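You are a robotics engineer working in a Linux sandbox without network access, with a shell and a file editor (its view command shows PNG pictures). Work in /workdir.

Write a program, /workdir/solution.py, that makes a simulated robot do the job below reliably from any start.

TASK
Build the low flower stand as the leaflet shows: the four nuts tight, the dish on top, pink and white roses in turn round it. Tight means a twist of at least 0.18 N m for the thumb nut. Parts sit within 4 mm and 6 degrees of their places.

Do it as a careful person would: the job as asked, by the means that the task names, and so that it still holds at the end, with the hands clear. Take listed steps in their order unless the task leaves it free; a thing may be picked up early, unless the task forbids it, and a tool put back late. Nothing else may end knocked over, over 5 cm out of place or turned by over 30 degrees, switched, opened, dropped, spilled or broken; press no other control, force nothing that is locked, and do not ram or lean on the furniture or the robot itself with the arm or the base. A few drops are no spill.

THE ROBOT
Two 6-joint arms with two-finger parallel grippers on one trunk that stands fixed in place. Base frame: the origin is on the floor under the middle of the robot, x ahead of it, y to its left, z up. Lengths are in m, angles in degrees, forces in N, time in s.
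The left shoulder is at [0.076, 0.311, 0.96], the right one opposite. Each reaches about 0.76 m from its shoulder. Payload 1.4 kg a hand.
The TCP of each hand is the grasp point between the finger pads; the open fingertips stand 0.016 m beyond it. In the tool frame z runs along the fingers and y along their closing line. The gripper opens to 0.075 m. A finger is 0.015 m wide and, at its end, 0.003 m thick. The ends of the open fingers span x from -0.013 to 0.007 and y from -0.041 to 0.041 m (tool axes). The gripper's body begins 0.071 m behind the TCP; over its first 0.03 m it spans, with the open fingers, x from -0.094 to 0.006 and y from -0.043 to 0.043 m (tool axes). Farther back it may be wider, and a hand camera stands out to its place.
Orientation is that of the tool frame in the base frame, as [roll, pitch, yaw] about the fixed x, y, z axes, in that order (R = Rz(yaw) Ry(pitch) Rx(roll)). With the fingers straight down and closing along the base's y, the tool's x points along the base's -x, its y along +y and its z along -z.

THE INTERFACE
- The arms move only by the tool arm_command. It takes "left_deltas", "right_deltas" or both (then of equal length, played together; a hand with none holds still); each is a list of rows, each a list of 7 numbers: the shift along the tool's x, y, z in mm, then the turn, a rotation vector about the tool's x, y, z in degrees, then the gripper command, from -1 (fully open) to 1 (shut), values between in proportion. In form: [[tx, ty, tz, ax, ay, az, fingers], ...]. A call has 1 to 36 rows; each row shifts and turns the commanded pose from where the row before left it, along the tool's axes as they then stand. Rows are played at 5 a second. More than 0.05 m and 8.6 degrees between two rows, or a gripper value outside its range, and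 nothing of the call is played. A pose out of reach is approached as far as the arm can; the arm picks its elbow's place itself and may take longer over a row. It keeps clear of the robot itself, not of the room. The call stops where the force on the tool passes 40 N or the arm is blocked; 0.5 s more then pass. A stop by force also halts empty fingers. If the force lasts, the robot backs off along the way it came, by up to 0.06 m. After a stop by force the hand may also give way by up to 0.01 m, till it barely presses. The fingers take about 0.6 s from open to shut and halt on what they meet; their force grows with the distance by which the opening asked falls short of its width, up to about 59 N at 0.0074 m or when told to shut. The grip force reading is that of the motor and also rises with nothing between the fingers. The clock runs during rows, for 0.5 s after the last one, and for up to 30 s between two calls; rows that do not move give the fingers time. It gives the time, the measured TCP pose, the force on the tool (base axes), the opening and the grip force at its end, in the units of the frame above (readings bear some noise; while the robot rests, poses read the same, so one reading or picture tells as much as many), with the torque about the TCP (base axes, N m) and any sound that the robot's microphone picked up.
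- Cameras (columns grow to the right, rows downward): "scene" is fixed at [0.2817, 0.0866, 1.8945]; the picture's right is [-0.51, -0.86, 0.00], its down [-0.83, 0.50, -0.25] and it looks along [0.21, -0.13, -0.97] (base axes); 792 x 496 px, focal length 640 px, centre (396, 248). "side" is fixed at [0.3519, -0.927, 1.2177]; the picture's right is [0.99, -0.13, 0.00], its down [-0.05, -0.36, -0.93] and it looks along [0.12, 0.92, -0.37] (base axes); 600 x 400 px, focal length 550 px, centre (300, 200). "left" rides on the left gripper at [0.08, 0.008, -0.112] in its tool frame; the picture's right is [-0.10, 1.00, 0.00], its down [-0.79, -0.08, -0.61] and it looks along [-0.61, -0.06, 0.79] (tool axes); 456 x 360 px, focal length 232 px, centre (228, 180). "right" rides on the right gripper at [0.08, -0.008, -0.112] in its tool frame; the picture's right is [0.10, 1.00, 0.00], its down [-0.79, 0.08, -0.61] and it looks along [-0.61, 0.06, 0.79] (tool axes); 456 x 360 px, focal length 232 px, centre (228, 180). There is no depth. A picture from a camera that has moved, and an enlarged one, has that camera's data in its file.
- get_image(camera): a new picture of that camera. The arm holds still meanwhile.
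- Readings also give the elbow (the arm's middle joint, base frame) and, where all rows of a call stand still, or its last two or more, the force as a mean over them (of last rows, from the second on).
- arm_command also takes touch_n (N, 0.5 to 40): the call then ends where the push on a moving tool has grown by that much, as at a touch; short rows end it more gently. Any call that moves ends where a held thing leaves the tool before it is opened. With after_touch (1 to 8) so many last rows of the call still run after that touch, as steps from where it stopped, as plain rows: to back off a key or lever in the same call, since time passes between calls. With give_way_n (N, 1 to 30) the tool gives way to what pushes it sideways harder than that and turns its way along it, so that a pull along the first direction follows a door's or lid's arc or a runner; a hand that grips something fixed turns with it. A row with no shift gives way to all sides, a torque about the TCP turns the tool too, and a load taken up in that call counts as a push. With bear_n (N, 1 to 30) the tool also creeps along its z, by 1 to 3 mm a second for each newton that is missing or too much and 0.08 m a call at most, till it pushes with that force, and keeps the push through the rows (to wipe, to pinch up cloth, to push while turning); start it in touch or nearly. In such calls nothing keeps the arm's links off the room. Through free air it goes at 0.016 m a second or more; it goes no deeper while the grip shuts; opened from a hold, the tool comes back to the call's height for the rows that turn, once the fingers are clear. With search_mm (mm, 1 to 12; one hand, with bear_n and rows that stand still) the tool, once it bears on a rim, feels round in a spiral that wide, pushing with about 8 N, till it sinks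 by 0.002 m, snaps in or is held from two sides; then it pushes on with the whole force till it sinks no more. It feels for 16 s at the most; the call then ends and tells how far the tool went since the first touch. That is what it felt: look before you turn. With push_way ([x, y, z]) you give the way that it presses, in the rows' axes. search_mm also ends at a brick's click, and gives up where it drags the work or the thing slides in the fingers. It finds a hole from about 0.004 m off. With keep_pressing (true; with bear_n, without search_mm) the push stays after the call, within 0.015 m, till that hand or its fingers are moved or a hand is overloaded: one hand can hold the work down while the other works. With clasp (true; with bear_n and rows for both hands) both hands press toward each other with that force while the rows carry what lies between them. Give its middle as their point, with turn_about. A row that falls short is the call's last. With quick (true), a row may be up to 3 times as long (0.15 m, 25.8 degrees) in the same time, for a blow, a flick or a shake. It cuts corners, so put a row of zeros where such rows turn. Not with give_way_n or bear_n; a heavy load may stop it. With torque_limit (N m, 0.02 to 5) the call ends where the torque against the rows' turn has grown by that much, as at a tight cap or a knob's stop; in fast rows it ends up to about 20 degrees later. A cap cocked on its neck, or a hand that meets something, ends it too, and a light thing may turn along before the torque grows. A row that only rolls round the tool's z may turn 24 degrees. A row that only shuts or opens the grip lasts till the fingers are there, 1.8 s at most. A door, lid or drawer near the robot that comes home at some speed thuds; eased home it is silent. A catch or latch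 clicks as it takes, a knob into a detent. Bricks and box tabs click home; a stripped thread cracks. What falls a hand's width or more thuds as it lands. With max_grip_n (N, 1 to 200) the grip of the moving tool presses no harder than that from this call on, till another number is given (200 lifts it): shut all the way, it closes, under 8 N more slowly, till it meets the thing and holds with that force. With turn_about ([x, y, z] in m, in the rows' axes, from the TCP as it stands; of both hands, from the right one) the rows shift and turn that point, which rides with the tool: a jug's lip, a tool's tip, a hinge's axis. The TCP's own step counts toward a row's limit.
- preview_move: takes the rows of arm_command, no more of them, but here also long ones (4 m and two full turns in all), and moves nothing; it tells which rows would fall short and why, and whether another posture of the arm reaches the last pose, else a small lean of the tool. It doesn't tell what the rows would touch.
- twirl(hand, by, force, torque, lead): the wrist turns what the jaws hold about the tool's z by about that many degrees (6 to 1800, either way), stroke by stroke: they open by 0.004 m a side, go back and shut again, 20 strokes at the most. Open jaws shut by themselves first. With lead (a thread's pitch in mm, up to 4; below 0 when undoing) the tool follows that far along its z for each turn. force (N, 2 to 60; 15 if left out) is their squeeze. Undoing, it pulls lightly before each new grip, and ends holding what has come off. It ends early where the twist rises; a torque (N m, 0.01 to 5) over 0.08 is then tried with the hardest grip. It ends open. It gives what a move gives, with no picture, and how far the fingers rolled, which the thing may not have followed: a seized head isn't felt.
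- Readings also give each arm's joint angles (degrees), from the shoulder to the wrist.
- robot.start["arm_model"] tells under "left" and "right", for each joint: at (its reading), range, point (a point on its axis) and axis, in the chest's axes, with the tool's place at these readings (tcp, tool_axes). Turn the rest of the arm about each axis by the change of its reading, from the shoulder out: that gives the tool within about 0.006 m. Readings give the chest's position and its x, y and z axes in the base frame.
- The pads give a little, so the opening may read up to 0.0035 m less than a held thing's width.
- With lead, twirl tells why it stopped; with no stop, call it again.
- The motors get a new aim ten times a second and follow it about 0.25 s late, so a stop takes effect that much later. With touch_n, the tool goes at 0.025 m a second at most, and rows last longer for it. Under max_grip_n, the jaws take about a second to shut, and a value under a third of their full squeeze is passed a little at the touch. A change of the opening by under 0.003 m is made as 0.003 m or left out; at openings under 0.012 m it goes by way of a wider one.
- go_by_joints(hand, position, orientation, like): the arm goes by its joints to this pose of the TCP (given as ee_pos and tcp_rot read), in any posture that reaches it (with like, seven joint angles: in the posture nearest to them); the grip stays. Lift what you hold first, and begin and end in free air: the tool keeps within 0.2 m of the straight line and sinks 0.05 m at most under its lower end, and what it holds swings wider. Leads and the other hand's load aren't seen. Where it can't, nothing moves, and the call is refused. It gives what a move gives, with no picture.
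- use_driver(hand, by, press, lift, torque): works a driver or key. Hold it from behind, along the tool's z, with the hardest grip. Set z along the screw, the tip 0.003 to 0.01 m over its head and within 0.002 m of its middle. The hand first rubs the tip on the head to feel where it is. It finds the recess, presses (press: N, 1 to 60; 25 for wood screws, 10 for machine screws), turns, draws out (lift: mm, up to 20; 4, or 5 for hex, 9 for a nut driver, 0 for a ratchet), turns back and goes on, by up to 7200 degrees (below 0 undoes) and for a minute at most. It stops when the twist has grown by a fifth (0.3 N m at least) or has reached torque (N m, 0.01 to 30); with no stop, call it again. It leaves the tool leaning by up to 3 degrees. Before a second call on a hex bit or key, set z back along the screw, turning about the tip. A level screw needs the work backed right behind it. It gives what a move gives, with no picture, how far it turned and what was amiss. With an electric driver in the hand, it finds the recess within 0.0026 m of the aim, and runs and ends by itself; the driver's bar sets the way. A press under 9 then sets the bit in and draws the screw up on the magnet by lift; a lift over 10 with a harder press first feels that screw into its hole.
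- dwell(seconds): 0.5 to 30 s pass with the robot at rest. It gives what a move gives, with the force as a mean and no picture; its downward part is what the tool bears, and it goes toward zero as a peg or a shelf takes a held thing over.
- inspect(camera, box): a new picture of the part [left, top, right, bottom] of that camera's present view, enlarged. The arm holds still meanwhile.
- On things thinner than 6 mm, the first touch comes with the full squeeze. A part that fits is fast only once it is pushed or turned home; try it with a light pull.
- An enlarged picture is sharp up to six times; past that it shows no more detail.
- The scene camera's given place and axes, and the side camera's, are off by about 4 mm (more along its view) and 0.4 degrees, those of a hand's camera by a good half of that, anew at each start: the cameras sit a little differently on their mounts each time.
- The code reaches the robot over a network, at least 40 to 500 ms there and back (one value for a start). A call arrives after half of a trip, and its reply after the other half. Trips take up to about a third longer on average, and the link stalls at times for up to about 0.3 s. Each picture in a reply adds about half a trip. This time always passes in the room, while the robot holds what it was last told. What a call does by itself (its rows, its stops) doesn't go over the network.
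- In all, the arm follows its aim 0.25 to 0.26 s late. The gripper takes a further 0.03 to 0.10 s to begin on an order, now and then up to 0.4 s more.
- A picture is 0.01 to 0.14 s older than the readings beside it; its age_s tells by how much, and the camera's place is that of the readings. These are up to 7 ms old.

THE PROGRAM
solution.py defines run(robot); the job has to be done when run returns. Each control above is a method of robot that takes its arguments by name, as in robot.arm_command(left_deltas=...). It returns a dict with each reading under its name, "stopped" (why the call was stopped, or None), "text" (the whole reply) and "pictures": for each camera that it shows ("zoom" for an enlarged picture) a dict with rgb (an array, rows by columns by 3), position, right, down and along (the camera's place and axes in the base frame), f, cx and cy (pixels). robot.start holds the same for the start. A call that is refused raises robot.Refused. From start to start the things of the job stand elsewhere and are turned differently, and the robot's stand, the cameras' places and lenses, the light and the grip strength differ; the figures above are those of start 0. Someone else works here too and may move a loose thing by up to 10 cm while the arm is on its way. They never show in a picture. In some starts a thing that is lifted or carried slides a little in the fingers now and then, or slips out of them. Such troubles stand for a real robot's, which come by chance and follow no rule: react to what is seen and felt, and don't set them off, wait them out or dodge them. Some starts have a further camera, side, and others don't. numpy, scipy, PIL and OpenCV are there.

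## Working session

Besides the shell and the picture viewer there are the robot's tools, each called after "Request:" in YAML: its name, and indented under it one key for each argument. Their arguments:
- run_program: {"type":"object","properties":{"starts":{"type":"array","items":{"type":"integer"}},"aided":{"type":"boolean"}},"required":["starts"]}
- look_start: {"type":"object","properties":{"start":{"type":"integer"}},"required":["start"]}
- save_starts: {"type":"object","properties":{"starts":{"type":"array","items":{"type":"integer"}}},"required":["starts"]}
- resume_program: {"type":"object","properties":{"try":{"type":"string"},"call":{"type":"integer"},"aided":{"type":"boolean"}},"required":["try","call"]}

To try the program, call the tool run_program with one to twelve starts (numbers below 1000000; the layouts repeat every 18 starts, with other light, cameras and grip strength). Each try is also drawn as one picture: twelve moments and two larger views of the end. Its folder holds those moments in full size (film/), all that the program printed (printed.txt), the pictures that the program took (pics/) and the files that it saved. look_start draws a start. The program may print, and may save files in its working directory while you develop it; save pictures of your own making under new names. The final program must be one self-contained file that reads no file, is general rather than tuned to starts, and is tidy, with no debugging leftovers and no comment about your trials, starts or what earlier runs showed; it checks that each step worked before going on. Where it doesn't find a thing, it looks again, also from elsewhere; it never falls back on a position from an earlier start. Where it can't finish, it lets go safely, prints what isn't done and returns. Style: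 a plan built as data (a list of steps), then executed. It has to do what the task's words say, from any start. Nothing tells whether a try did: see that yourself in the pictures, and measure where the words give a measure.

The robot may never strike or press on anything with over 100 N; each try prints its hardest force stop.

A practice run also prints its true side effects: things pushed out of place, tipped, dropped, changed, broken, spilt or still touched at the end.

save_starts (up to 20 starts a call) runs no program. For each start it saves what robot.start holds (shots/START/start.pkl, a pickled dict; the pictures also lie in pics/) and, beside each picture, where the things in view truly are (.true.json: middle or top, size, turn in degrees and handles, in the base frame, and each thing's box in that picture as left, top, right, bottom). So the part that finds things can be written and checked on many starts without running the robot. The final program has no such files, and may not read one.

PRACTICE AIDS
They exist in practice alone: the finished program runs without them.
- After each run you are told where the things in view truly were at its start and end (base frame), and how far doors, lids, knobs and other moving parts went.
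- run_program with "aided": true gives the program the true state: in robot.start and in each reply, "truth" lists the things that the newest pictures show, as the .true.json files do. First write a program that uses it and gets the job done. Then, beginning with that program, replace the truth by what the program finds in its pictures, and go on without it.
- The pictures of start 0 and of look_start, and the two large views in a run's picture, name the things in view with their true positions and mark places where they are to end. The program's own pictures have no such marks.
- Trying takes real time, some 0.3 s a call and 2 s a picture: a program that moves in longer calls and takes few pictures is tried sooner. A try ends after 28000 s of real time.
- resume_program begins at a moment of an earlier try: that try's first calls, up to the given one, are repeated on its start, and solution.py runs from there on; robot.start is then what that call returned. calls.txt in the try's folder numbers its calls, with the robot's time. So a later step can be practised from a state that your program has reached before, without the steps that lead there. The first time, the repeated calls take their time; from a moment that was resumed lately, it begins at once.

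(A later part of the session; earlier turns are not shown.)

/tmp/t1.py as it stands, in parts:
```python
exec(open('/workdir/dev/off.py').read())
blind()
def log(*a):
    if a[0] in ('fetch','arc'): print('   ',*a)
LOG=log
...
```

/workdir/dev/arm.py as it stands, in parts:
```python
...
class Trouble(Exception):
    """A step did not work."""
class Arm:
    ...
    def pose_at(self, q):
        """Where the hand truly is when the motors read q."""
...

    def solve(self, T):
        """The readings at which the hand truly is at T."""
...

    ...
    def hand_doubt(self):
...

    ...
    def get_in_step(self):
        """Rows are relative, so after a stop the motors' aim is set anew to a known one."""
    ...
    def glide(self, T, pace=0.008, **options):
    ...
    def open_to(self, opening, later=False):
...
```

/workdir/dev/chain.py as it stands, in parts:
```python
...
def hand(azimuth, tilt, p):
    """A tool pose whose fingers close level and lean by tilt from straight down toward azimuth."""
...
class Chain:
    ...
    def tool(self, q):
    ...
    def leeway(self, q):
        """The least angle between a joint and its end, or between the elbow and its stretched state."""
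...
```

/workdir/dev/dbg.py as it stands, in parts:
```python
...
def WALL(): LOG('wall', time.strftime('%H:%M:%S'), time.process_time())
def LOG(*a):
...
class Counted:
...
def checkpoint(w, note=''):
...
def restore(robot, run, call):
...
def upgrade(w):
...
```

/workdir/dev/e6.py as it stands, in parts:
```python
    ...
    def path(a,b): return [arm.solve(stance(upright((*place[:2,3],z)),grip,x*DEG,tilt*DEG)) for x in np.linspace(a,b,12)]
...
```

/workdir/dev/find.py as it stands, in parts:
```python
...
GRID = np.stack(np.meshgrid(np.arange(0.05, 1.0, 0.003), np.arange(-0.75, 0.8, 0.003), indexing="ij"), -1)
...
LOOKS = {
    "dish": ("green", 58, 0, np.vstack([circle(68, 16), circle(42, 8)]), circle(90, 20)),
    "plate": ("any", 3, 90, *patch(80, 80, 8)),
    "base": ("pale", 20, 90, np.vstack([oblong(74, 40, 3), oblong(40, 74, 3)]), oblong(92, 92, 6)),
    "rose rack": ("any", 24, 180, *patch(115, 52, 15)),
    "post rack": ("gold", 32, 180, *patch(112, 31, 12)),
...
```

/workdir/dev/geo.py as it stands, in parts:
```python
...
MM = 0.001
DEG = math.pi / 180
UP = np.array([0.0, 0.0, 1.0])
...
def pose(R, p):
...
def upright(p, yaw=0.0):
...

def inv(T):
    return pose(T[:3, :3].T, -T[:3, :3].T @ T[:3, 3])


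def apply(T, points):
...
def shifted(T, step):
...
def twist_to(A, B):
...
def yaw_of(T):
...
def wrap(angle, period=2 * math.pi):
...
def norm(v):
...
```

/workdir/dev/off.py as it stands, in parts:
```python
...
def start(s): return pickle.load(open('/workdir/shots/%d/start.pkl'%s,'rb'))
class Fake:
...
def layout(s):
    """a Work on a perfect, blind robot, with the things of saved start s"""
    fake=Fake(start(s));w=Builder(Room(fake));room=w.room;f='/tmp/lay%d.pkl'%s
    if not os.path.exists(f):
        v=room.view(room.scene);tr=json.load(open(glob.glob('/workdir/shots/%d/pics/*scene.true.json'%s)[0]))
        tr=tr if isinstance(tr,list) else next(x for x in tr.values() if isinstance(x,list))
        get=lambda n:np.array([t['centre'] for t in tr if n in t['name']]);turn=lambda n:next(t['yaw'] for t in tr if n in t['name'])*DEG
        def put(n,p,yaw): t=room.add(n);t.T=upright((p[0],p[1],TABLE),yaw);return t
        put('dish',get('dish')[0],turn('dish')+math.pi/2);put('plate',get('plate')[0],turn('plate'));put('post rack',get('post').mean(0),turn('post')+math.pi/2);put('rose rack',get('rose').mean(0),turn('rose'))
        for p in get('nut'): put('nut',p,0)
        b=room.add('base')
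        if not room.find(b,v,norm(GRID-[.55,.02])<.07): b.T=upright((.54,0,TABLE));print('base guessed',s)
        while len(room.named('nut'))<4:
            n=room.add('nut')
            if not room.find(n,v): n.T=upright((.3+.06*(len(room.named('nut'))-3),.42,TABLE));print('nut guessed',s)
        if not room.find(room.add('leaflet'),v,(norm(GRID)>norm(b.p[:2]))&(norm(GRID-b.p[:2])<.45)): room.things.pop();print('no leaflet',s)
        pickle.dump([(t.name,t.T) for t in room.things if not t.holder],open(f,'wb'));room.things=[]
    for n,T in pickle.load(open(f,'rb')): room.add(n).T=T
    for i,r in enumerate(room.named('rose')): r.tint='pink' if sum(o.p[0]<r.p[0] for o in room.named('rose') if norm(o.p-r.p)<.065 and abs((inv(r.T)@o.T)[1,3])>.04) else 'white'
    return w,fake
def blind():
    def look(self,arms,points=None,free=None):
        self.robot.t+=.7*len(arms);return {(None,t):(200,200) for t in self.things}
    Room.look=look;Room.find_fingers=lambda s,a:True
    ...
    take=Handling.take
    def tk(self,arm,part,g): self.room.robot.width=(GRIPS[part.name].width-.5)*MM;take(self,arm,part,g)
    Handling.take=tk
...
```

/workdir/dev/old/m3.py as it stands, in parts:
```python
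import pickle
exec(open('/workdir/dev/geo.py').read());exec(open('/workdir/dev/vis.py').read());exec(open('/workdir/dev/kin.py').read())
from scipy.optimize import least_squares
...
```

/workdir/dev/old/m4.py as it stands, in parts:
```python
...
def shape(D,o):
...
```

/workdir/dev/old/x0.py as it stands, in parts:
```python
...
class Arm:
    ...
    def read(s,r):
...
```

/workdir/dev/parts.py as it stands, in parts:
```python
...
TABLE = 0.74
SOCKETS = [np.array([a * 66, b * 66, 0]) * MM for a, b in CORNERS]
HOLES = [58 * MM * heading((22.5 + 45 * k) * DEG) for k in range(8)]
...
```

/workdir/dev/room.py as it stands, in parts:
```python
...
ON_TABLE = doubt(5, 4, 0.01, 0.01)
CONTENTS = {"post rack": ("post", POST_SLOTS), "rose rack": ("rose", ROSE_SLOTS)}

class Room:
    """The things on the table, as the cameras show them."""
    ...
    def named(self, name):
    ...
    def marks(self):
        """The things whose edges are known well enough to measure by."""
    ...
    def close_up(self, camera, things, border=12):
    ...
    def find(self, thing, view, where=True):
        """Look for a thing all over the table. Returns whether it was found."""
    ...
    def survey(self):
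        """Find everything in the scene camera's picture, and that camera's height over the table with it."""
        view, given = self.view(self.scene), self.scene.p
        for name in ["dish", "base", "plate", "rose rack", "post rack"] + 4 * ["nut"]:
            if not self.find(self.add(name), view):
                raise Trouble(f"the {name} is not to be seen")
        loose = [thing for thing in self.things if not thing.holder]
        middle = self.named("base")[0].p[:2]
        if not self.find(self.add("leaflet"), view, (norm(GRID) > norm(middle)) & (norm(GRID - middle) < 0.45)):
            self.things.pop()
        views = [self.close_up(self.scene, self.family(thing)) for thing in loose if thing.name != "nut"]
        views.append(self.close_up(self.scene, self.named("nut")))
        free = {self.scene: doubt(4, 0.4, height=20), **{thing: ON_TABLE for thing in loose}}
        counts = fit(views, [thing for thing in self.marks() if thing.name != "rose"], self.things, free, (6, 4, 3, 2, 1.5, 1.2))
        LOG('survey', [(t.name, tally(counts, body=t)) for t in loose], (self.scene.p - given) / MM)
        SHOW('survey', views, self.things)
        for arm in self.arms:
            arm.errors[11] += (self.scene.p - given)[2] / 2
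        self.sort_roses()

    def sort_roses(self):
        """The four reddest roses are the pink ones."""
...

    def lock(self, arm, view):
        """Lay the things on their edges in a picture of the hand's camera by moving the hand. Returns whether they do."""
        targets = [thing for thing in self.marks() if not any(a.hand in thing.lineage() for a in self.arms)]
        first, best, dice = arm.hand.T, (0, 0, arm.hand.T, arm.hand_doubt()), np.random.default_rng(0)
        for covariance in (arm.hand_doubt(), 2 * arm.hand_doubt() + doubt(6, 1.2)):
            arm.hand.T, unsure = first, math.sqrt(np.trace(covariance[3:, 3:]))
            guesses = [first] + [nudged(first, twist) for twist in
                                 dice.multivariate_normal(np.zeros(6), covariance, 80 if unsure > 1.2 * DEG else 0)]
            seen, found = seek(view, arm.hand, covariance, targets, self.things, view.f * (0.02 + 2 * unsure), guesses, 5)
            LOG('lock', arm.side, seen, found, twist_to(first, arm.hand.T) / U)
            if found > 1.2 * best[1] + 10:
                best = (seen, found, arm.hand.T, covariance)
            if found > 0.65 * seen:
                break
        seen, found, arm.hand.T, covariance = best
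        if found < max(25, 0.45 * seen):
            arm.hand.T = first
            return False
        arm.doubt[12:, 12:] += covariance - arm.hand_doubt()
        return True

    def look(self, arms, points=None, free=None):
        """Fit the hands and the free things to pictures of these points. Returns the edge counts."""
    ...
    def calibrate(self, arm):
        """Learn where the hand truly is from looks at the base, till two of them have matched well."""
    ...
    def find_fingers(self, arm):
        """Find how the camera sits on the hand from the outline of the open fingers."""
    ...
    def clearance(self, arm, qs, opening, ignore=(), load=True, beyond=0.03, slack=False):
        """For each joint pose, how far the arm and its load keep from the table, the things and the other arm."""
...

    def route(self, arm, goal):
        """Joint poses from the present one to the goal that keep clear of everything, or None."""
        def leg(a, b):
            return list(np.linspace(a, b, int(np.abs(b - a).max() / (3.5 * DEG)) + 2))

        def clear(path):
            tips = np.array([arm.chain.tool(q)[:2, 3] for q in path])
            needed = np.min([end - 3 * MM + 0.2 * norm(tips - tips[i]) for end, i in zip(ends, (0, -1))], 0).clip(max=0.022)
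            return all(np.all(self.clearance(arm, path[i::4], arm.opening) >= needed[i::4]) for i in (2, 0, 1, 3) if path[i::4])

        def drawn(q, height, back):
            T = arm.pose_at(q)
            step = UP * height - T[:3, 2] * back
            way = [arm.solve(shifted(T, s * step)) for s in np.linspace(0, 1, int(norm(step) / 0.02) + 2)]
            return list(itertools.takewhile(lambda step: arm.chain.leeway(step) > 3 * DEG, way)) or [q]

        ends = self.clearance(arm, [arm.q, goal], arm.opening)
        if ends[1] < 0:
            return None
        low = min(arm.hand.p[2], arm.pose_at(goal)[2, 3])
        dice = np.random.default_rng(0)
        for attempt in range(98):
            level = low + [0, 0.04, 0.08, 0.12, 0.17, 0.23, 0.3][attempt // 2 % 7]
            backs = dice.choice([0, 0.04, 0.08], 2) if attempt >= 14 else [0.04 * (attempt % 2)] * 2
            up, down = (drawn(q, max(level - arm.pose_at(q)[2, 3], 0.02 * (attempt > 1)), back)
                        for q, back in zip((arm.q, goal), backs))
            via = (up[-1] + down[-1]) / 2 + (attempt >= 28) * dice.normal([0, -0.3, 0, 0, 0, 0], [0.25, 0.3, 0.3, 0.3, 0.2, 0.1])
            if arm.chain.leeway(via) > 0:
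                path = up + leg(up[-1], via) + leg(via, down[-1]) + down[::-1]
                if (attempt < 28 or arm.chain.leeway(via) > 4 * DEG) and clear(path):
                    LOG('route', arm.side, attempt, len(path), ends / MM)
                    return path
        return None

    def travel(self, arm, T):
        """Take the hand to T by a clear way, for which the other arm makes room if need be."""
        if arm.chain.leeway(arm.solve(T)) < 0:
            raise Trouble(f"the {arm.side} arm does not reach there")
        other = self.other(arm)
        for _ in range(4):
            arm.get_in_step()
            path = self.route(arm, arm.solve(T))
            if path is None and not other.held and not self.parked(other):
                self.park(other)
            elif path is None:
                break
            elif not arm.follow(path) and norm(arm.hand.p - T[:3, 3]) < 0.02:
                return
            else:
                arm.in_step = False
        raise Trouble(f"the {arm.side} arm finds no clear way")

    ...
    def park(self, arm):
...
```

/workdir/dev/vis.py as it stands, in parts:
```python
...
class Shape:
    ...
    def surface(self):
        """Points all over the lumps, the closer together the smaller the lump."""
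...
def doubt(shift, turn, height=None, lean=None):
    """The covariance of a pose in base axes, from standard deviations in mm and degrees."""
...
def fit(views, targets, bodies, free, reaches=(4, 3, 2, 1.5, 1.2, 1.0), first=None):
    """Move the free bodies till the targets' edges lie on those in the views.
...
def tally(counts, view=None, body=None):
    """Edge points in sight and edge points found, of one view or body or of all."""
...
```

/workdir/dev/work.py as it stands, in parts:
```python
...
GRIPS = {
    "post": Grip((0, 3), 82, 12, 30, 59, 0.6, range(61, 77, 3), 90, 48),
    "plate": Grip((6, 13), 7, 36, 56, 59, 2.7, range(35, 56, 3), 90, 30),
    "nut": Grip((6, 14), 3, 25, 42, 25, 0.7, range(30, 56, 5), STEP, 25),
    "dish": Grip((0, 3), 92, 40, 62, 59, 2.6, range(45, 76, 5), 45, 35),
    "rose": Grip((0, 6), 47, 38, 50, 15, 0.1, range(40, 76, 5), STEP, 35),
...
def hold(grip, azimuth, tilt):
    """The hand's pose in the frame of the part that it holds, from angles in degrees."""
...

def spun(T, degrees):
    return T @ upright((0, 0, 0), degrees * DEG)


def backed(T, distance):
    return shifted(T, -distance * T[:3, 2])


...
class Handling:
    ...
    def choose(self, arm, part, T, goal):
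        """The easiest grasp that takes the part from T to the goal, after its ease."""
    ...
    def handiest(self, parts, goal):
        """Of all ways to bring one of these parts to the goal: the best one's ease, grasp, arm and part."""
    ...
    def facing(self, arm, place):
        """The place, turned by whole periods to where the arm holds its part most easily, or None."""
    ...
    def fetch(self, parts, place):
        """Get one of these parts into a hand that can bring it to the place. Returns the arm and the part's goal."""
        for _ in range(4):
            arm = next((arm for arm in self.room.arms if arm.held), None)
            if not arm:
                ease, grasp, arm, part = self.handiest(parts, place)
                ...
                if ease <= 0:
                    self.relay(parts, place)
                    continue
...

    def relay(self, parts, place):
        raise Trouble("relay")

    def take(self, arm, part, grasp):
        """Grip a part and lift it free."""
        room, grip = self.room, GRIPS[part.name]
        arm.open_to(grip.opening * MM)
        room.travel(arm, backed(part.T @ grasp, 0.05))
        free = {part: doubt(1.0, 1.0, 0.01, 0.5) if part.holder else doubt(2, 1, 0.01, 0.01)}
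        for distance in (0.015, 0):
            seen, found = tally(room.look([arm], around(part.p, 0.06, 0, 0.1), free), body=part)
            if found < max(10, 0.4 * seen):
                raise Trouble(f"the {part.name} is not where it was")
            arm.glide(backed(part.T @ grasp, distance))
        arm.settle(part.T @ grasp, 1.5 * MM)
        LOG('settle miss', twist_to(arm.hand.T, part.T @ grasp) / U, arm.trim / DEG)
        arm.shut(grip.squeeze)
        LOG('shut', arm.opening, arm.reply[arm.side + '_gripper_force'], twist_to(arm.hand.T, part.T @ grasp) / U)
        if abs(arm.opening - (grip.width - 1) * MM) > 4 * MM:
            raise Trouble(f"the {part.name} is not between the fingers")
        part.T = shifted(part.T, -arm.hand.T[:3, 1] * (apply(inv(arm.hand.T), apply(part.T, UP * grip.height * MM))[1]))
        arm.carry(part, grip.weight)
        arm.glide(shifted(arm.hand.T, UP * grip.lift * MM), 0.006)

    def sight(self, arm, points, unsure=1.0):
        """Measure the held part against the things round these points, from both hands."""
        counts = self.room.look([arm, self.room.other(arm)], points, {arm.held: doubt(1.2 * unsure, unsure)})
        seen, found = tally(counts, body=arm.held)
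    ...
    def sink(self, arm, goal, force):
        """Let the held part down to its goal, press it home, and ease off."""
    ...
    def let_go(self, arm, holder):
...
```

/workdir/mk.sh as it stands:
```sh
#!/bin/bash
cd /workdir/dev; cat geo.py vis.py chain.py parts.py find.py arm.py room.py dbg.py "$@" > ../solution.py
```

View /tmp/m.png

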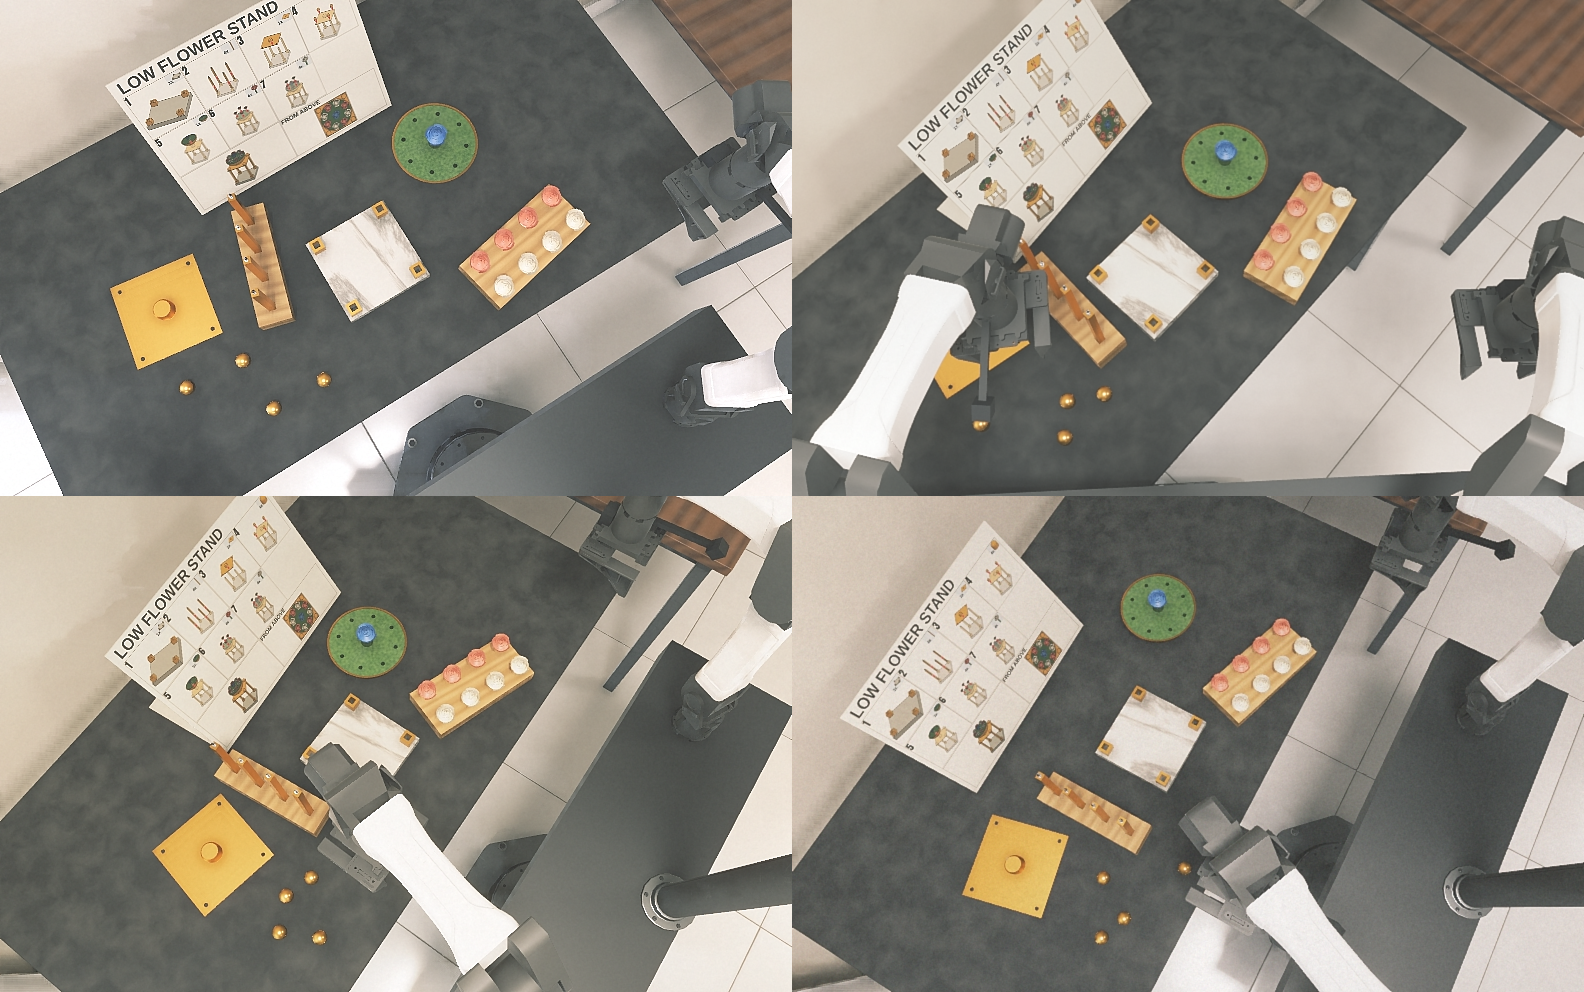

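```bash
cd /workdir; python3 - <<'EOF'
p='/workdir/dev/room.py';s=open(p).read()
a=s.index('    def route(self');b=s.index('    def travel(self')
s=s[:a]+'''    def route(self, arm, goal):
        """Joint poses from the present one to the goal that keep clear of everything, or None."""
        def leg(a, b):
            return list(np.linspace(a, b, int(np.abs(b - a).max() / (3.5 * DEG)) + 2))

        def clear_part(path):
            tips = np.array([arm.chain.tool(q)[:2, 3] for q in path])
            needed = np.min([gap - 3 * MM + 0.2 * norm(tips - tip) for gap, tip in ends], 0).clip(max=0.022)
            return path[:np.argmin(np.append(self.clearance(arm, path, arm.opening) >= needed, False))]

        def clear(path):
            return len(clear_part(path)) == len(path)

        def drawn(q, height, back):
            T = arm.pose_at(q)
            step = UP * height - T[:3, 2] * back
            way = [arm.solve(shifted(T, s * step)) for s in np.linspace(0, 1, int(norm(step) / 0.02) + 2)]
            return clear_part([q] + list(itertools.takewhile(lambda step: arm.chain.leeway(step) > 3 * DEG, way[1:])))

        def shortened(path):
            for end in range(len(path) - 1, 3, -3):
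                if clear(leg(path[0], path[end])):
                    return leg(path[0], path[end])[:-1] + shortened(path[end:])
            return path[:3] + shortened(path[3:]) if path[3:] else path

        ends = [(self.clearance(arm, [q], arm.opening)[0], arm.chain.tool(q)[:2, 3]) for q in (arm.q, goal)]
        if ends[1][0] < 0:
            return None
        low, trees = min(arm.hand.p[2], arm.pose_at(goal)[2, 3]), ([], [])
        for rise, back in itertools.product((0, 0.04, 0.08, 0.12, 0.17, 0.23, 0.3), (0, 0.04)):
            for tree, q in zip(trees, (arm.q, goal)):
                tree.append(drawn(q, max(low + rise - arm.pose_at(q)[2, 3], 0.02 * (rise > 0)), back))
            up, down = trees[0][-1], trees[1][-1]
            if clear(leg(up[-1], down[-1])):
                LOG('route', arm.side, rise, back, np.array([e[0] for e in ends]) / MM)
                return up + leg(up[-1], down[-1]) + down[::-1]
        dice = np.random.default_rng(0)
        for attempt in range(300):
            aim = arm.q + dice.random() * (goal - arm.q) + dice.normal([0, -0.25, 0, 0, 0, 0], [0.3, 0.4, 0.4, 0.4, 0.3, 0.2])
            if arm.chain.leeway(aim) > 4 * DEG:
                for tree in trees[::(-1) ** attempt]:
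                    branch = min(tree, key=lambda branch: norm((branch[-1] - aim) * [3, 3, 2, 1, 1, 0.5]))
                    tree.append(branch + clear_part(leg(branch[-1], aim)))
                    aim = tree[-1][-1]
                if np.allclose(trees[0][-1][-1], trees[1][-1][-1]):
                    LOG('route by search', arm.side, attempt)
                    return shortened(trees[0][-1] + trees[1][-1][::-1])
        return None

'''+s[b:]
s=s.replace('''        self.sort_roses()
''','''        self.sort_roses()
        self.tabletop = ConvexHull(np.vstack([apply(t.T, t.shape.surface)[:, :2] for t in self.marks()])).equations
''')
s=s.replace('''    def lock(self''','''    def still_there(self, view, thing):
        """Whether the picture shows the thing where it was, or too little of that place to tell."""
        seat = thing.seat
        seen, found = tally(fit([view], [body for body in self.family(thing) if body.name != "rose"], self.things,
                                {thing: doubt(1, 0.3, 0.01, 0.01)}, (1.5, 1.2)))
        thing.seat = seat
        MATCH.append((thing.name, seen, found))
        return not thing.lost and (seen < (8 if thing.name == "nut" else 40) or found > 0.45 * seen)

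    def find_again(self, view, thing):
        """Look for a thing upright on the table, near where it was."""
        before = thing.T
        if not self.find(thing, view, norm(GRID - thing.p[:2]) < 0.16):
            return False
        family = [body for body in self.family(thing) if body.name != "rose"]
        fit([self.close_up(self.scene, family)], family, self.things, {thing: ON_TABLE}, (6, 4, 3, 2, 1.5, 1.2))
        if self.family(thing)[1:]:
            thing.T = min((spun(thing.T, turn) for turn in range(0, 360, LOOKS[thing.name][2])),
                          key=lambda T: abs(wrap(yaw_of(T) - yaw_of(before))))
        LOG('FOUND AGAIN', thing.name, twist_to(before, thing.T) / U)
        thing.lost = False
        return True

    def review(self):
        """Find anew the things on the table that are no longer where they were."""
        for again in (False, True):
            view = self.view(self.scene)
            MATCH.clear()
            missing = [thing for thing in self.marks() if not thing.holder
                       and not (self.still_there(view, thing) or thing.name in LOOKS and self.find_again(view, thing))]
            LOG('review', ' '.join('%s %d/%d' % (n, f, s) for n, s, f in MATCH), [t.name for t in missing])
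            if not missing:
                return
            for arm in self.arms:
                self.park(arm)
        for thing in missing:
            if thing.lost:
                self.search(thing)

    def search(self, thing):
        raise Stop("lost " + thing.name)

    def free_places(self, part, T):
        """Poses like T, moved to free places on the table, the handiest for both arms first."""
        spots = np.pad(GRID[::7, ::7].reshape(-1, 2), ((0, 0), (0, 1)))
        spots = spots[(spots[:, :2] @ self.tabletop[:, :2].T + self.tabletop[:, 2]).max(1) < -0.015]
        outline, given = part.shape.surface[::5] @ T[:3, :3].T + UP * T[2, 3], []
        middle = outline.mean(0) * [1, 1, 0]
        for spot in sorted(spots, key=lambda spot: max(norm(spot - arm.chain.origin) for arm in self.arms)):
            points = outline + spot - middle
            if all(norm(spot - other) > 0.04 for other in given) and all(
                    body.shape.clearance(apply(inv(body.T), points), 0.04).min() > 0.035 for body in self.things if body is not part):
                given.append(spot)
                yield pose(T[:3, :3], spot - middle + UP * T[2, 3])

    def lock(self''')
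open(p,'w').write(s)

p='/workdir/dev/work.py';s=open(p).read()
a=s.index('def spun(');b=s.index('def backed(')
spun=s[a:b];s=s[:a]+s[b:]
g=open('/workdir/dev/geo.py').read().replace('def inv(T):',spun+'def inv(T):');open('/workdir/dev/geo.py','w').write(g)
s=s.replace('''    def relay(self, parts, place):
        raise Trouble("relay")
''','''    def relay(self, parts, place):
        """Set one of these parts down on the table where an arm can take it on to the place."""
        room, arm = self.room, self.holding()
        for T in itertools.islice(room.free_places(parts[0], upright(UP * TABLE)), 12):
            if any(self.choose(other, parts[0], T, place)[0] > 0.1 for other in room.arms):
                if not self.holding():
                    ease, grasp, arm, part = self.handiest(parts, T)
                    if ease <= 0:
                        continue
                    self.take(arm, part, grasp)
                goal = self.facing(arm, T)
                if goal is not None:
                    LOG('RELAY', arm.held.name, goal[:3, 3])
                    return self.set_down(arm, goal)
        raise Trouble(f"no arm can bring a {parts[0].name} to its place")

    def set_down(self, arm, goal):
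        part = arm.held
        self.room.travel(arm, shifted(goal, UP * 0.02) @ inv(part.seat))
        self.room.look([arm], None, {part: doubt(2, 2)})
        self.sink(arm, goal, 1.5)
        self.let_go(arm, None)
        part.T = shifted(goal, (part.p - goal[:3, 3]) * [1, 1, 0])

    def holding(self):
        return next((arm for arm in self.room.arms if arm.held), None)
''')
s=s.replace("arm = next((arm for arm in self.room.arms if arm.held), None)\n            if not arm:","arm = self.holding()\n            if not arm:")
s+='''
    def withdraw(self):
        """Take both hands out of the way, with what they hold."""
        for arm in sorted(self.room.arms, key=lambda arm: self.room.clearance(arm, [arm.q], arm.opening)[0]):
            arm.get_in_step()
            if not arm.held:
                arm.open_to(max(arm.opening, 50 * MM))
            if self.room.clearance(arm, [arm.q], arm.opening)[0] < 5 * MM:
                arm.glide(shifted(arm.hand.T, UP * GRIPS[arm.held.name].lift * MM) if arm.held else backed(arm.hand.T, 0.04))
            self.room.park(arm)

    def prepare(self):
        room = self.room
        for arm in room.arms:
            room.park(arm)
            room.find_fingers(arm)
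        room.survey()
        for arm in room.arms:
            room.calibrate(arm)

    def plan(self):
        """The steps, in the leaflet's order and from the far corners to the near ones."""
        base = self.room.named("base")[0]
        sockets = sorted(SOCKETS, key=lambda socket: -norm(apply(base.T, socket)[:2]))
        return ([("a post", self.fit_post, socket) for socket in sockets] + [("the plate", self.lay_plate)]
                + [("a nut", self.screw_nut, socket) for socket in sockets] + [("the dish", self.set_dish)]
                + [("a pink rose", self.plant_rose, "pink", hole) for hole in HOLES[0::2]]
                + [("a white rose", self.plant_rose, "white", hole) for hole in HOLES[1::2]])

    def do(self, action, *details):
        """Do a step; where it goes wrong, clear the view, look round and try again."""
        for tries_left in (3, 2, 1, 0):
            try:
                self.room.review()
                return action(*details)
            except Trouble as trouble:
                if not tries_left:
                    raise
                LOG('TROUBLE', trouble)
                print("Trying again:", trouble)
                self.withdraw()
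'''
open(p,'w').write(s)
s=open('/workdir/dev/dbg.py').read()
s+='''MATCH=[]
class Stop(Exception): pass
def go(w,steps):
    for name,*step in steps:
        checkpoint(w,name);t=CLOCK[0]
        try: w.do(*step);LOG('DONE',name,round(CLOCK[0]-t))
        except (Trouble,Stop) as e:
            LOG('FAILED',name,e);print('FAILED',name,e);checkpoint(w,'failed');return
    for a in w.room.arms: w.room.park(a)
    checkpoint(w,'end');WALL()
'''
open('/workdir/dev/dbg.py','w').write(s)
s=open('/workdir/dev/off.py').read()
s=s.replace("    return w,fake","    room.tabletop=ConvexHull(np.vstack([apply(t.T, t.shape.surface)[:, :2] for t in room.marks()])).equations\n    return w,fake")
s+="    Room.review=lambda s:None\n"
open('/workdir/dev/off.py','w').write(s)
EOF
./mk.sh work.py; export OMP_NUM_THREADS=1; sed -i "s/('fetch','arc')/('fetch','arc','RELAY','route by search')/" /tmp/t1.py; (python3 /tmp/t1.py 0 1 2 3 4 5 6 7 8 > /tmp/o1.txt 2>&1 &  python3 /tmp/t1.py 9 10 11 12 13 14 15 16 17 > /tmp/o2.txt 2>&1; wait); cat /tmp/o1.txt /tmp/o2.txt > /tmp/o.txt; grep -B2 -e TROUBLE -e Error /tmp/o.txt; grep -e RELAY -e search /tmp/o.txt | tr '\n' ';'; grep "'white', array(\[ 0.05" /tmp/o.txt | awk '{print $1,$(NF-1),$NF}' | tr '\n' ';'
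```

```text
    route by search right 4;    route by search left 99;    route by search left 1;    route by search right 1;    route by search right 1;    route by search left 104;    route by search left 14;    route by search right 1;    route by search right 1;    route by search left 182;    route by search left 1;    route by search right 1;    route by search right 1;    route by search right 4;    route by search left 1;    route by search left 1;    route by search right 1;    route by search right 1;    route by search left 1;    route by search left 109;    route by search left 21;    route by search right 1;    route by search right 1;    RELAY nut [0.41 0.01 0.74];    route by search right 2;    route by search right 1;    route by search left 2;    route by search left 1;    route by search right 22;    route by search right 34;    RELAY nut [0.39 0.01 0.74];    route by search left 1;    route by search right 1;    route by search left 104;    route by search left 1;    route by search right 1;    route by search left 1;    route by search left 1;    route by search right 1;    route by search right 1;    route by search right 4;    route by search right 1;    route by search left 4;    route by search left 4;    route by search right 1;    route by search right 2;    route by search left 99;    route by search left 1;    route by search right 1;    route by search right 1;    route by search left 8;    route by search left 1;    route by search right 1;    route by search right 1;    RELAY nut [0.39 0.03 0.74];    route by search left 1;    route by search right 1;    route by search left 1;    route by search left 1;    route by search right 1;    route by search right 1;    route by search right 7;    route by search left 99;    route by search left 1;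    route by search right 1;    route by search left 99;    route by search right 1;    route by search right 100;    route by search left 290;    route by search left 100;    route by search left 1;    route by search right 2;    route by search right 1;    route by search left 4;    route by search left 4;    route by search left 1;    route by search right 1;    route by search right 1;    RELAY nut [0.39 0.01 0.74];    route by search left 1;    route by search right 4;    route by search right 1;    route by search right 18;    route by search right 1;    route by search right 1;    route by search left 8;    route by search left 99;    route by search left 1;    route by search right 1;0 1560 42;1 1590 50;2 1616 43;3 1601 47;4 1572 42;5 1669 30;6 1647 46;7 1597 45;8 1577 27;9 1570 42;10 1588 38;11 1638 39;12 1564 44;13 1609 38;14 1532 57;15 1586 45;16 1640 34;17 1572 41;
```

```bash
cd /workdir; python3 - <<'EOF'
p='/workdir/dev/room.py';s=open(p).read()
s=s.replace("        dice = np.random.default_rng(0)\n        for attempt in range(300):","        for attempt in range(600):")
s=s.replace("aim = arm.q + dice.random() * (goal - arm.q) + dice.normal(","aim = arm.q + DICE.random() * (goal - arm.q) + DICE.normal(")
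s=s.replace("first, best, dice = arm.hand.T, (0, 0, arm.hand.T, arm.hand_doubt()), np.random.default_rng(0)","first, best = arm.hand.T, (0, 0, arm.hand.T, arm.hand_doubt())").replace("dice.multivariate","DICE.multivariate")
s=s.replace("CONTENTS = {","DICE = np.random.default_rng(0)\nCONTENTS = {")
open(p,'w').write(s)
EOF
cat > dev/e9.py <<'EOF'
def run(robot):
    robot=Counted(robot);w=upgrade(restore(robot,'021_start0',163));room=w.room;WALL()
    room.tabletop=ConvexHull(np.vstack([apply(t.T, t.shape.surface)[:, :2] for t in room.marks()])).equations
    room.sort_roses()
    p=w.plan()
    go(w,[p[5],p[9],p[10],p[13],p[17]])
EOF
./mk.sh work.py e9.py; export OMP_NUM_THREADS=1; python3 - <<'EOF' 2>&1 | tail -12
exec(open('/workdir/dev/off.py').read())
blind();Room.sort_roses=lambda s:None
f=Fake(start(0));w=restore(f,'021_start0',163)
for a in w.room.arms: f.T[a.side]=a.chain.tool(a.aim)
run(f);print(''.join(l for l in open('/tmp/log.txt') if 'DONE' in l or 'FAIL' in l or 'TROU' in l))
EOF
```

```text
  File "/workdir/solution.py", line 1635, in start_nut
    arm, goal = self.fetch(self.loose("nut"), shifted(place, UP * THREAD))
                ~~~~~~~~~~^^^^^^^^^^^^^^^^^^^^^^^^^^^^^^^^^^^^^^^^^^^^^^^^
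  File "/workdir/solution.py", line 1454, in fetch
    self.take(arm, part, grasp)
    ~~~~~~~~~^^^^^^^^^^^^^^^^^^
  File "<string>", line 60, in tk
  File "/workdir/solution.py", line 1495, in take
    seen, found = tally(room.look([arm], around(part.p, 0.06, 0, 0.1), free), body=part)
                        ~~~~~~~~~^^^^^^^^^^^^^^^^^^^^^^^^^^^^^^^^^^^^^^^^^^^
  File "<string>", line 55, in look
TypeError: unsupported operand type(s) for +=: 'function' and 'float'
```

```bash
cd /workdir; sed -i 's/self.robot.t+=.7\*len(arms);/r=getattr(self.robot,"_r",self.robot);r.t+=.7*len(arms);/; s/self.room.robot.width=/getattr(self.room.robot,"_r",self.room.robot).width=/' dev/off.py; export OMP_NUM_THREADS=1; python3 - <<'EOF' 2>&1 | tail -12
exec(open('/workdir/dev/off.py').read())
rv=Room.review
blind();Room.sort_roses=lambda s:None
f=Fake(start(0));w=restore(f,'021_start0',163)
for a in w.room.arms: f.T[a.side]=a.chain.tool(a.aim)
run(f);print(''.join(l for l in open('/tmp/log.txt') if 'DONE' in l or 'FAIL' in l or 'TROU' in l))
# review on a real first picture
for s in (0,14,16,5):
    w,f=layout(s);room=w.room;Fake.inspect=lambda s,camera,box:dict(pictures=dict(zoom=s.start['pictures'][camera]))
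    LOG=print
    room.named('plate')[0].T=shifted(room.named('plate')[0].T,[.05,0,0]);room.named('dish')[0].T=shifted(room.named('dish')[0].T,[.02,0,0])
    t=time.time();rv(room);print(time.time()-t)
EOF
```

```text
route left 0 0 [30. 30.]
route right 0 0 [30. 30.]
find nut [1.03]
FOUND AGAIN nut [-0.29 -8.7   0.   -0.   -0.   -0.  ]
find nut [1.07]
FOUND AGAIN nut [0. 0. 0. 0. 0. 0.]
find nut [1.05]
FOUND AGAIN nut [0. 0. 0. 0. 0. 0.]
find nut [1.03]
FOUND AGAIN nut [0. 0. 0. 0. 0. 0.]
review dish 148/169 plate 129/130 post rack 163/257 rose rack 45/73 nut 1/15 nut 6/15 base 152/186 nut 7/18 nut 7/16 []
2.2649734020233154
```

```bash
cd /workdir; export OMP_NUM_THREADS=1; python3 - <<'EOF' 2>&1 | grep -e DONE -e FAIL -e TROU -e review -e FOUND -e Err
exec(open('/workdir/dev/off.py').read())
rv=Room.review
blind();Room.sort_roses=lambda s:None
f=Fake(start(0));w=restore(f,'021_start0',163)
for a in w.room.arms: f.T[a.side]=a.chain.tool(a.aim)
run(f);print(''.join(l for l in open('/tmp/log.txt') if 'DONE' in l or 'FAIL' in l or 'TROU' in l))
for s in (0,14,2,5):
    w,f=layout(s);room=w.room;Fake.inspect=lambda s,camera,box:dict(pictures=dict(zoom=s.start['pictures'][camera]))
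    LOG=print
    room.named('plate')[0].T=shifted(room.named('plate')[0].T,[.05,0,0]);room.named('dish')[0].T=shifted(room.named('dish')[0].T,[.02,0,0])
    t=time.time();rv(room);print(time.time()-t)
EOF
```

```text
[235 268] DONE a nut 268
[263 365] DONE the dish 96
[283 441] DONE a pink rose 76
[300 495] DONE a pink rose 54
[316 549] DONE a white rose 53
FOUND AGAIN dish [-21.43  -4.25   0.    -0.    -0.     0.67]
FOUND AGAIN plate [-55.96  -3.73  -0.    -0.     0.    90.38]
FOUND AGAIN nut [-10.12  -3.86  -0.    -0.     0.    -0.  ]
FOUND AGAIN nut [ 4.39  3.47  0.   -0.   -0.    0.  ]
review dish 73/178 plate 17/147 post rack 180/272 rose rack 72/87 nut 8/17 nut 5/17 base 170/196 nut 10/18 nut 5/16 []
FOUND AGAIN dish [-22.23  -7.51  -0.    -0.     0.   -90.41]
FOUND AGAIN post rack [-1.39 -8.16  0.   -0.   -0.   -0.04]
FOUND AGAIN nut [ 2.49 -5.36  0.   -0.    0.    0.  ]
FOUND AGAIN nut [-3.4  -3.95  0.    0.   -0.    0.  ]
FOUND AGAIN nut [-0.1  -0.08 -0.   -0.   -0.    0.  ]
review dish 51/184 plate 0/0 post rack 31/186 rose rack 42/93 nut 3/18 nut 2/17 base 145/194 nut 8/18 nut 0/0 []
FOUND AGAIN dish [-25.6    3.98   0.     0.     0.    -0.55]
FOUND AGAIN plate [-52.8    5.12   0.     0.    -0.    90.18]
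FOUND AGAIN post rack [-3.58  4.96  0.    0.    0.   -0.4 ]
FOUND AGAIN rose rack [-6.19  4.86 -0.   -0.   -0.    0.12]
review dish 62/165 plate 23/129 post rack 71/234 rose rack 26/68 nut 10/19 nut 0/0 base 141/180 nut 6/11 nut 0/0 []
FOUND AGAIN dish [-27.28  -1.81  -0.     0.     0.    -0.35]
FOUND AGAIN plate [-54.39  -2.87   0.     0.     0.    89.97]
FOUND AGAIN nut [-6.8  -0.35 -0.   -0.   -0.    0.  ]
FOUND AGAIN nut [ 5.64  0.69  0.    0.    0.   -0.  ]
FOUND AGAIN nut [ 1.71  2.64  0.   -0.   -0.   -0.  ]
review dish 49/170 plate 11/130 post rack 163/257 rose rack 45/73 nut 1/12 nut 1/15 base 152/186 nut 5/16 nut 4/16 ['nut']
FOUND AGAIN nut [-0.29 -8.7   0.   -0.   -0.   -0.  ]
FOUND AGAIN nut [0. 0. 0. 0. 0. 0.]
FOUND AGAIN nut [0. 0. 0. 0. 0. 0.]
FOUND AGAIN nut [0. 0. 0. 0. 0. 0.]
review dish 148/169 plate 129/130 post rack 163/257 rose rack 45/73 nut 1/15 nut 6/15 base 152/186 nut 7/18 nut 7/16 []
```

```bash
cd /workdir; python3 - <<'EOF'
p='/workdir/dev/room.py';s=open(p).read()
s=s.replace('''        return not thing.lost and (seen < (8 if thing.name == "nut" else 40) or found > 0.45 * seen)''','''        least, share = (8, 0.25) if thing.name == "nut" else (40, 0.5)
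        return not thing.lost and (seen < least or found > share * seen)''')
open(p,'w').write(s)
EOF
./mk.sh work.py e9.py
```

```text
(no output)
```

Request:
resume_program:
  try: "021_start0"
  call: 163

```text
start 0: the program ran to its end; ended at 1481 s after 448 calls; force stops 0; side effects: silk rose is still touched; picture: runs/025_start0/film.png
truly, at the start (base frame, m): gilt post middle [0.706, 0.147, 0.84], turned -105.0 degrees; gilt post middle [0.654, 0.161, 0.84], turned -105.0 degrees; gilt post middle [0.601, 0.175, 0.84], turned -105.0 degrees; gilt post middle [0.549, 0.188, 0.84], turned -105.0 degrees; gilt top plate middle [0.651, 0.359, 0.751], turned -97.0 degrees; flower dish middle [0.657, -0.215, 0.792], turned -105.0 degrees; pink silk rose middle [0.425, -0.165, 0.776], turned -79.0 degrees; white silk rose middle [0.367, -0.176, 0.776], turned -79.0 degrees; pink silk rose middle [0.437, -0.223, 0.776], turned -79.0 degrees; white silk rose middle [0.378, -0.235, 0.776], turned -79.0 degrees; pink silk rose middle [0.449, -0.282, 0.776], turned -79.0 degrees; white silk rose middle [0.39, -0.294, 0.776], turned -79.0 degrees; pink silk rose middle [0.461, -0.341, 0.776], turned -79.0 degrees; white silk rose middle [0.402, -0.353, 0.776], turned -79.0 degrees; thumb nut middle [0.398, 0.273, 0.751], turned -77.0 degrees; thumb nut middle [0.508, 0.386, 0.751], turned -116.0 degrees
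truly, at the end (base frame, m): gilt post middle [0.474, 0.066, 0.836], turned -90.0 degrees; gilt post middle [0.474, -0.066, 0.836], turned -90.0 degrees; gilt post middle [0.606, 0.066, 0.836], turned -91.0 degrees; gilt post middle [0.606, -0.066, 0.836], turned -93.0 degrees; gilt top plate middle [0.54, -0.001, 0.925], turned 180.0 degrees; flower dish middle [0.54, -0.001, 0.969], turned -84.0 degrees; pink silk rose middle [0.591, 0.026, 1.01], turned -139.0 degrees; white silk rose middle [0.367, -0.176, 0.776], turned -79.0 degrees; pink silk rose middle [0.437, -0.223, 0.776], turned -79.0 degrees; white silk rose middle [0.378, -0.235, 0.776], turned -79.0 degrees; pink silk rose middle [0.449, -0.282, 0.776], turned -79.0 degrees; white silk rose middle [0.39, -0.294, 0.776], turned -79.0 degrees; pink silk rose middle [0.461, -0.341, 0.776], turned -79.0 degrees; white silk rose middle [0.402, -0.353, 0.776], turned -79.0 degrees; thumb nut middle [0.398, 0.273, 0.751], turned -77.0 degrees; thumb nut middle [0.508, 0.386, 0.751], turned -116.0 degrees
Trying again: the rose does not go onto its place
Trying again: the rose does not go onto its place
Trying again: the rose does not go onto its place
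FAILED a pink rose the rose does not go onto its place
```

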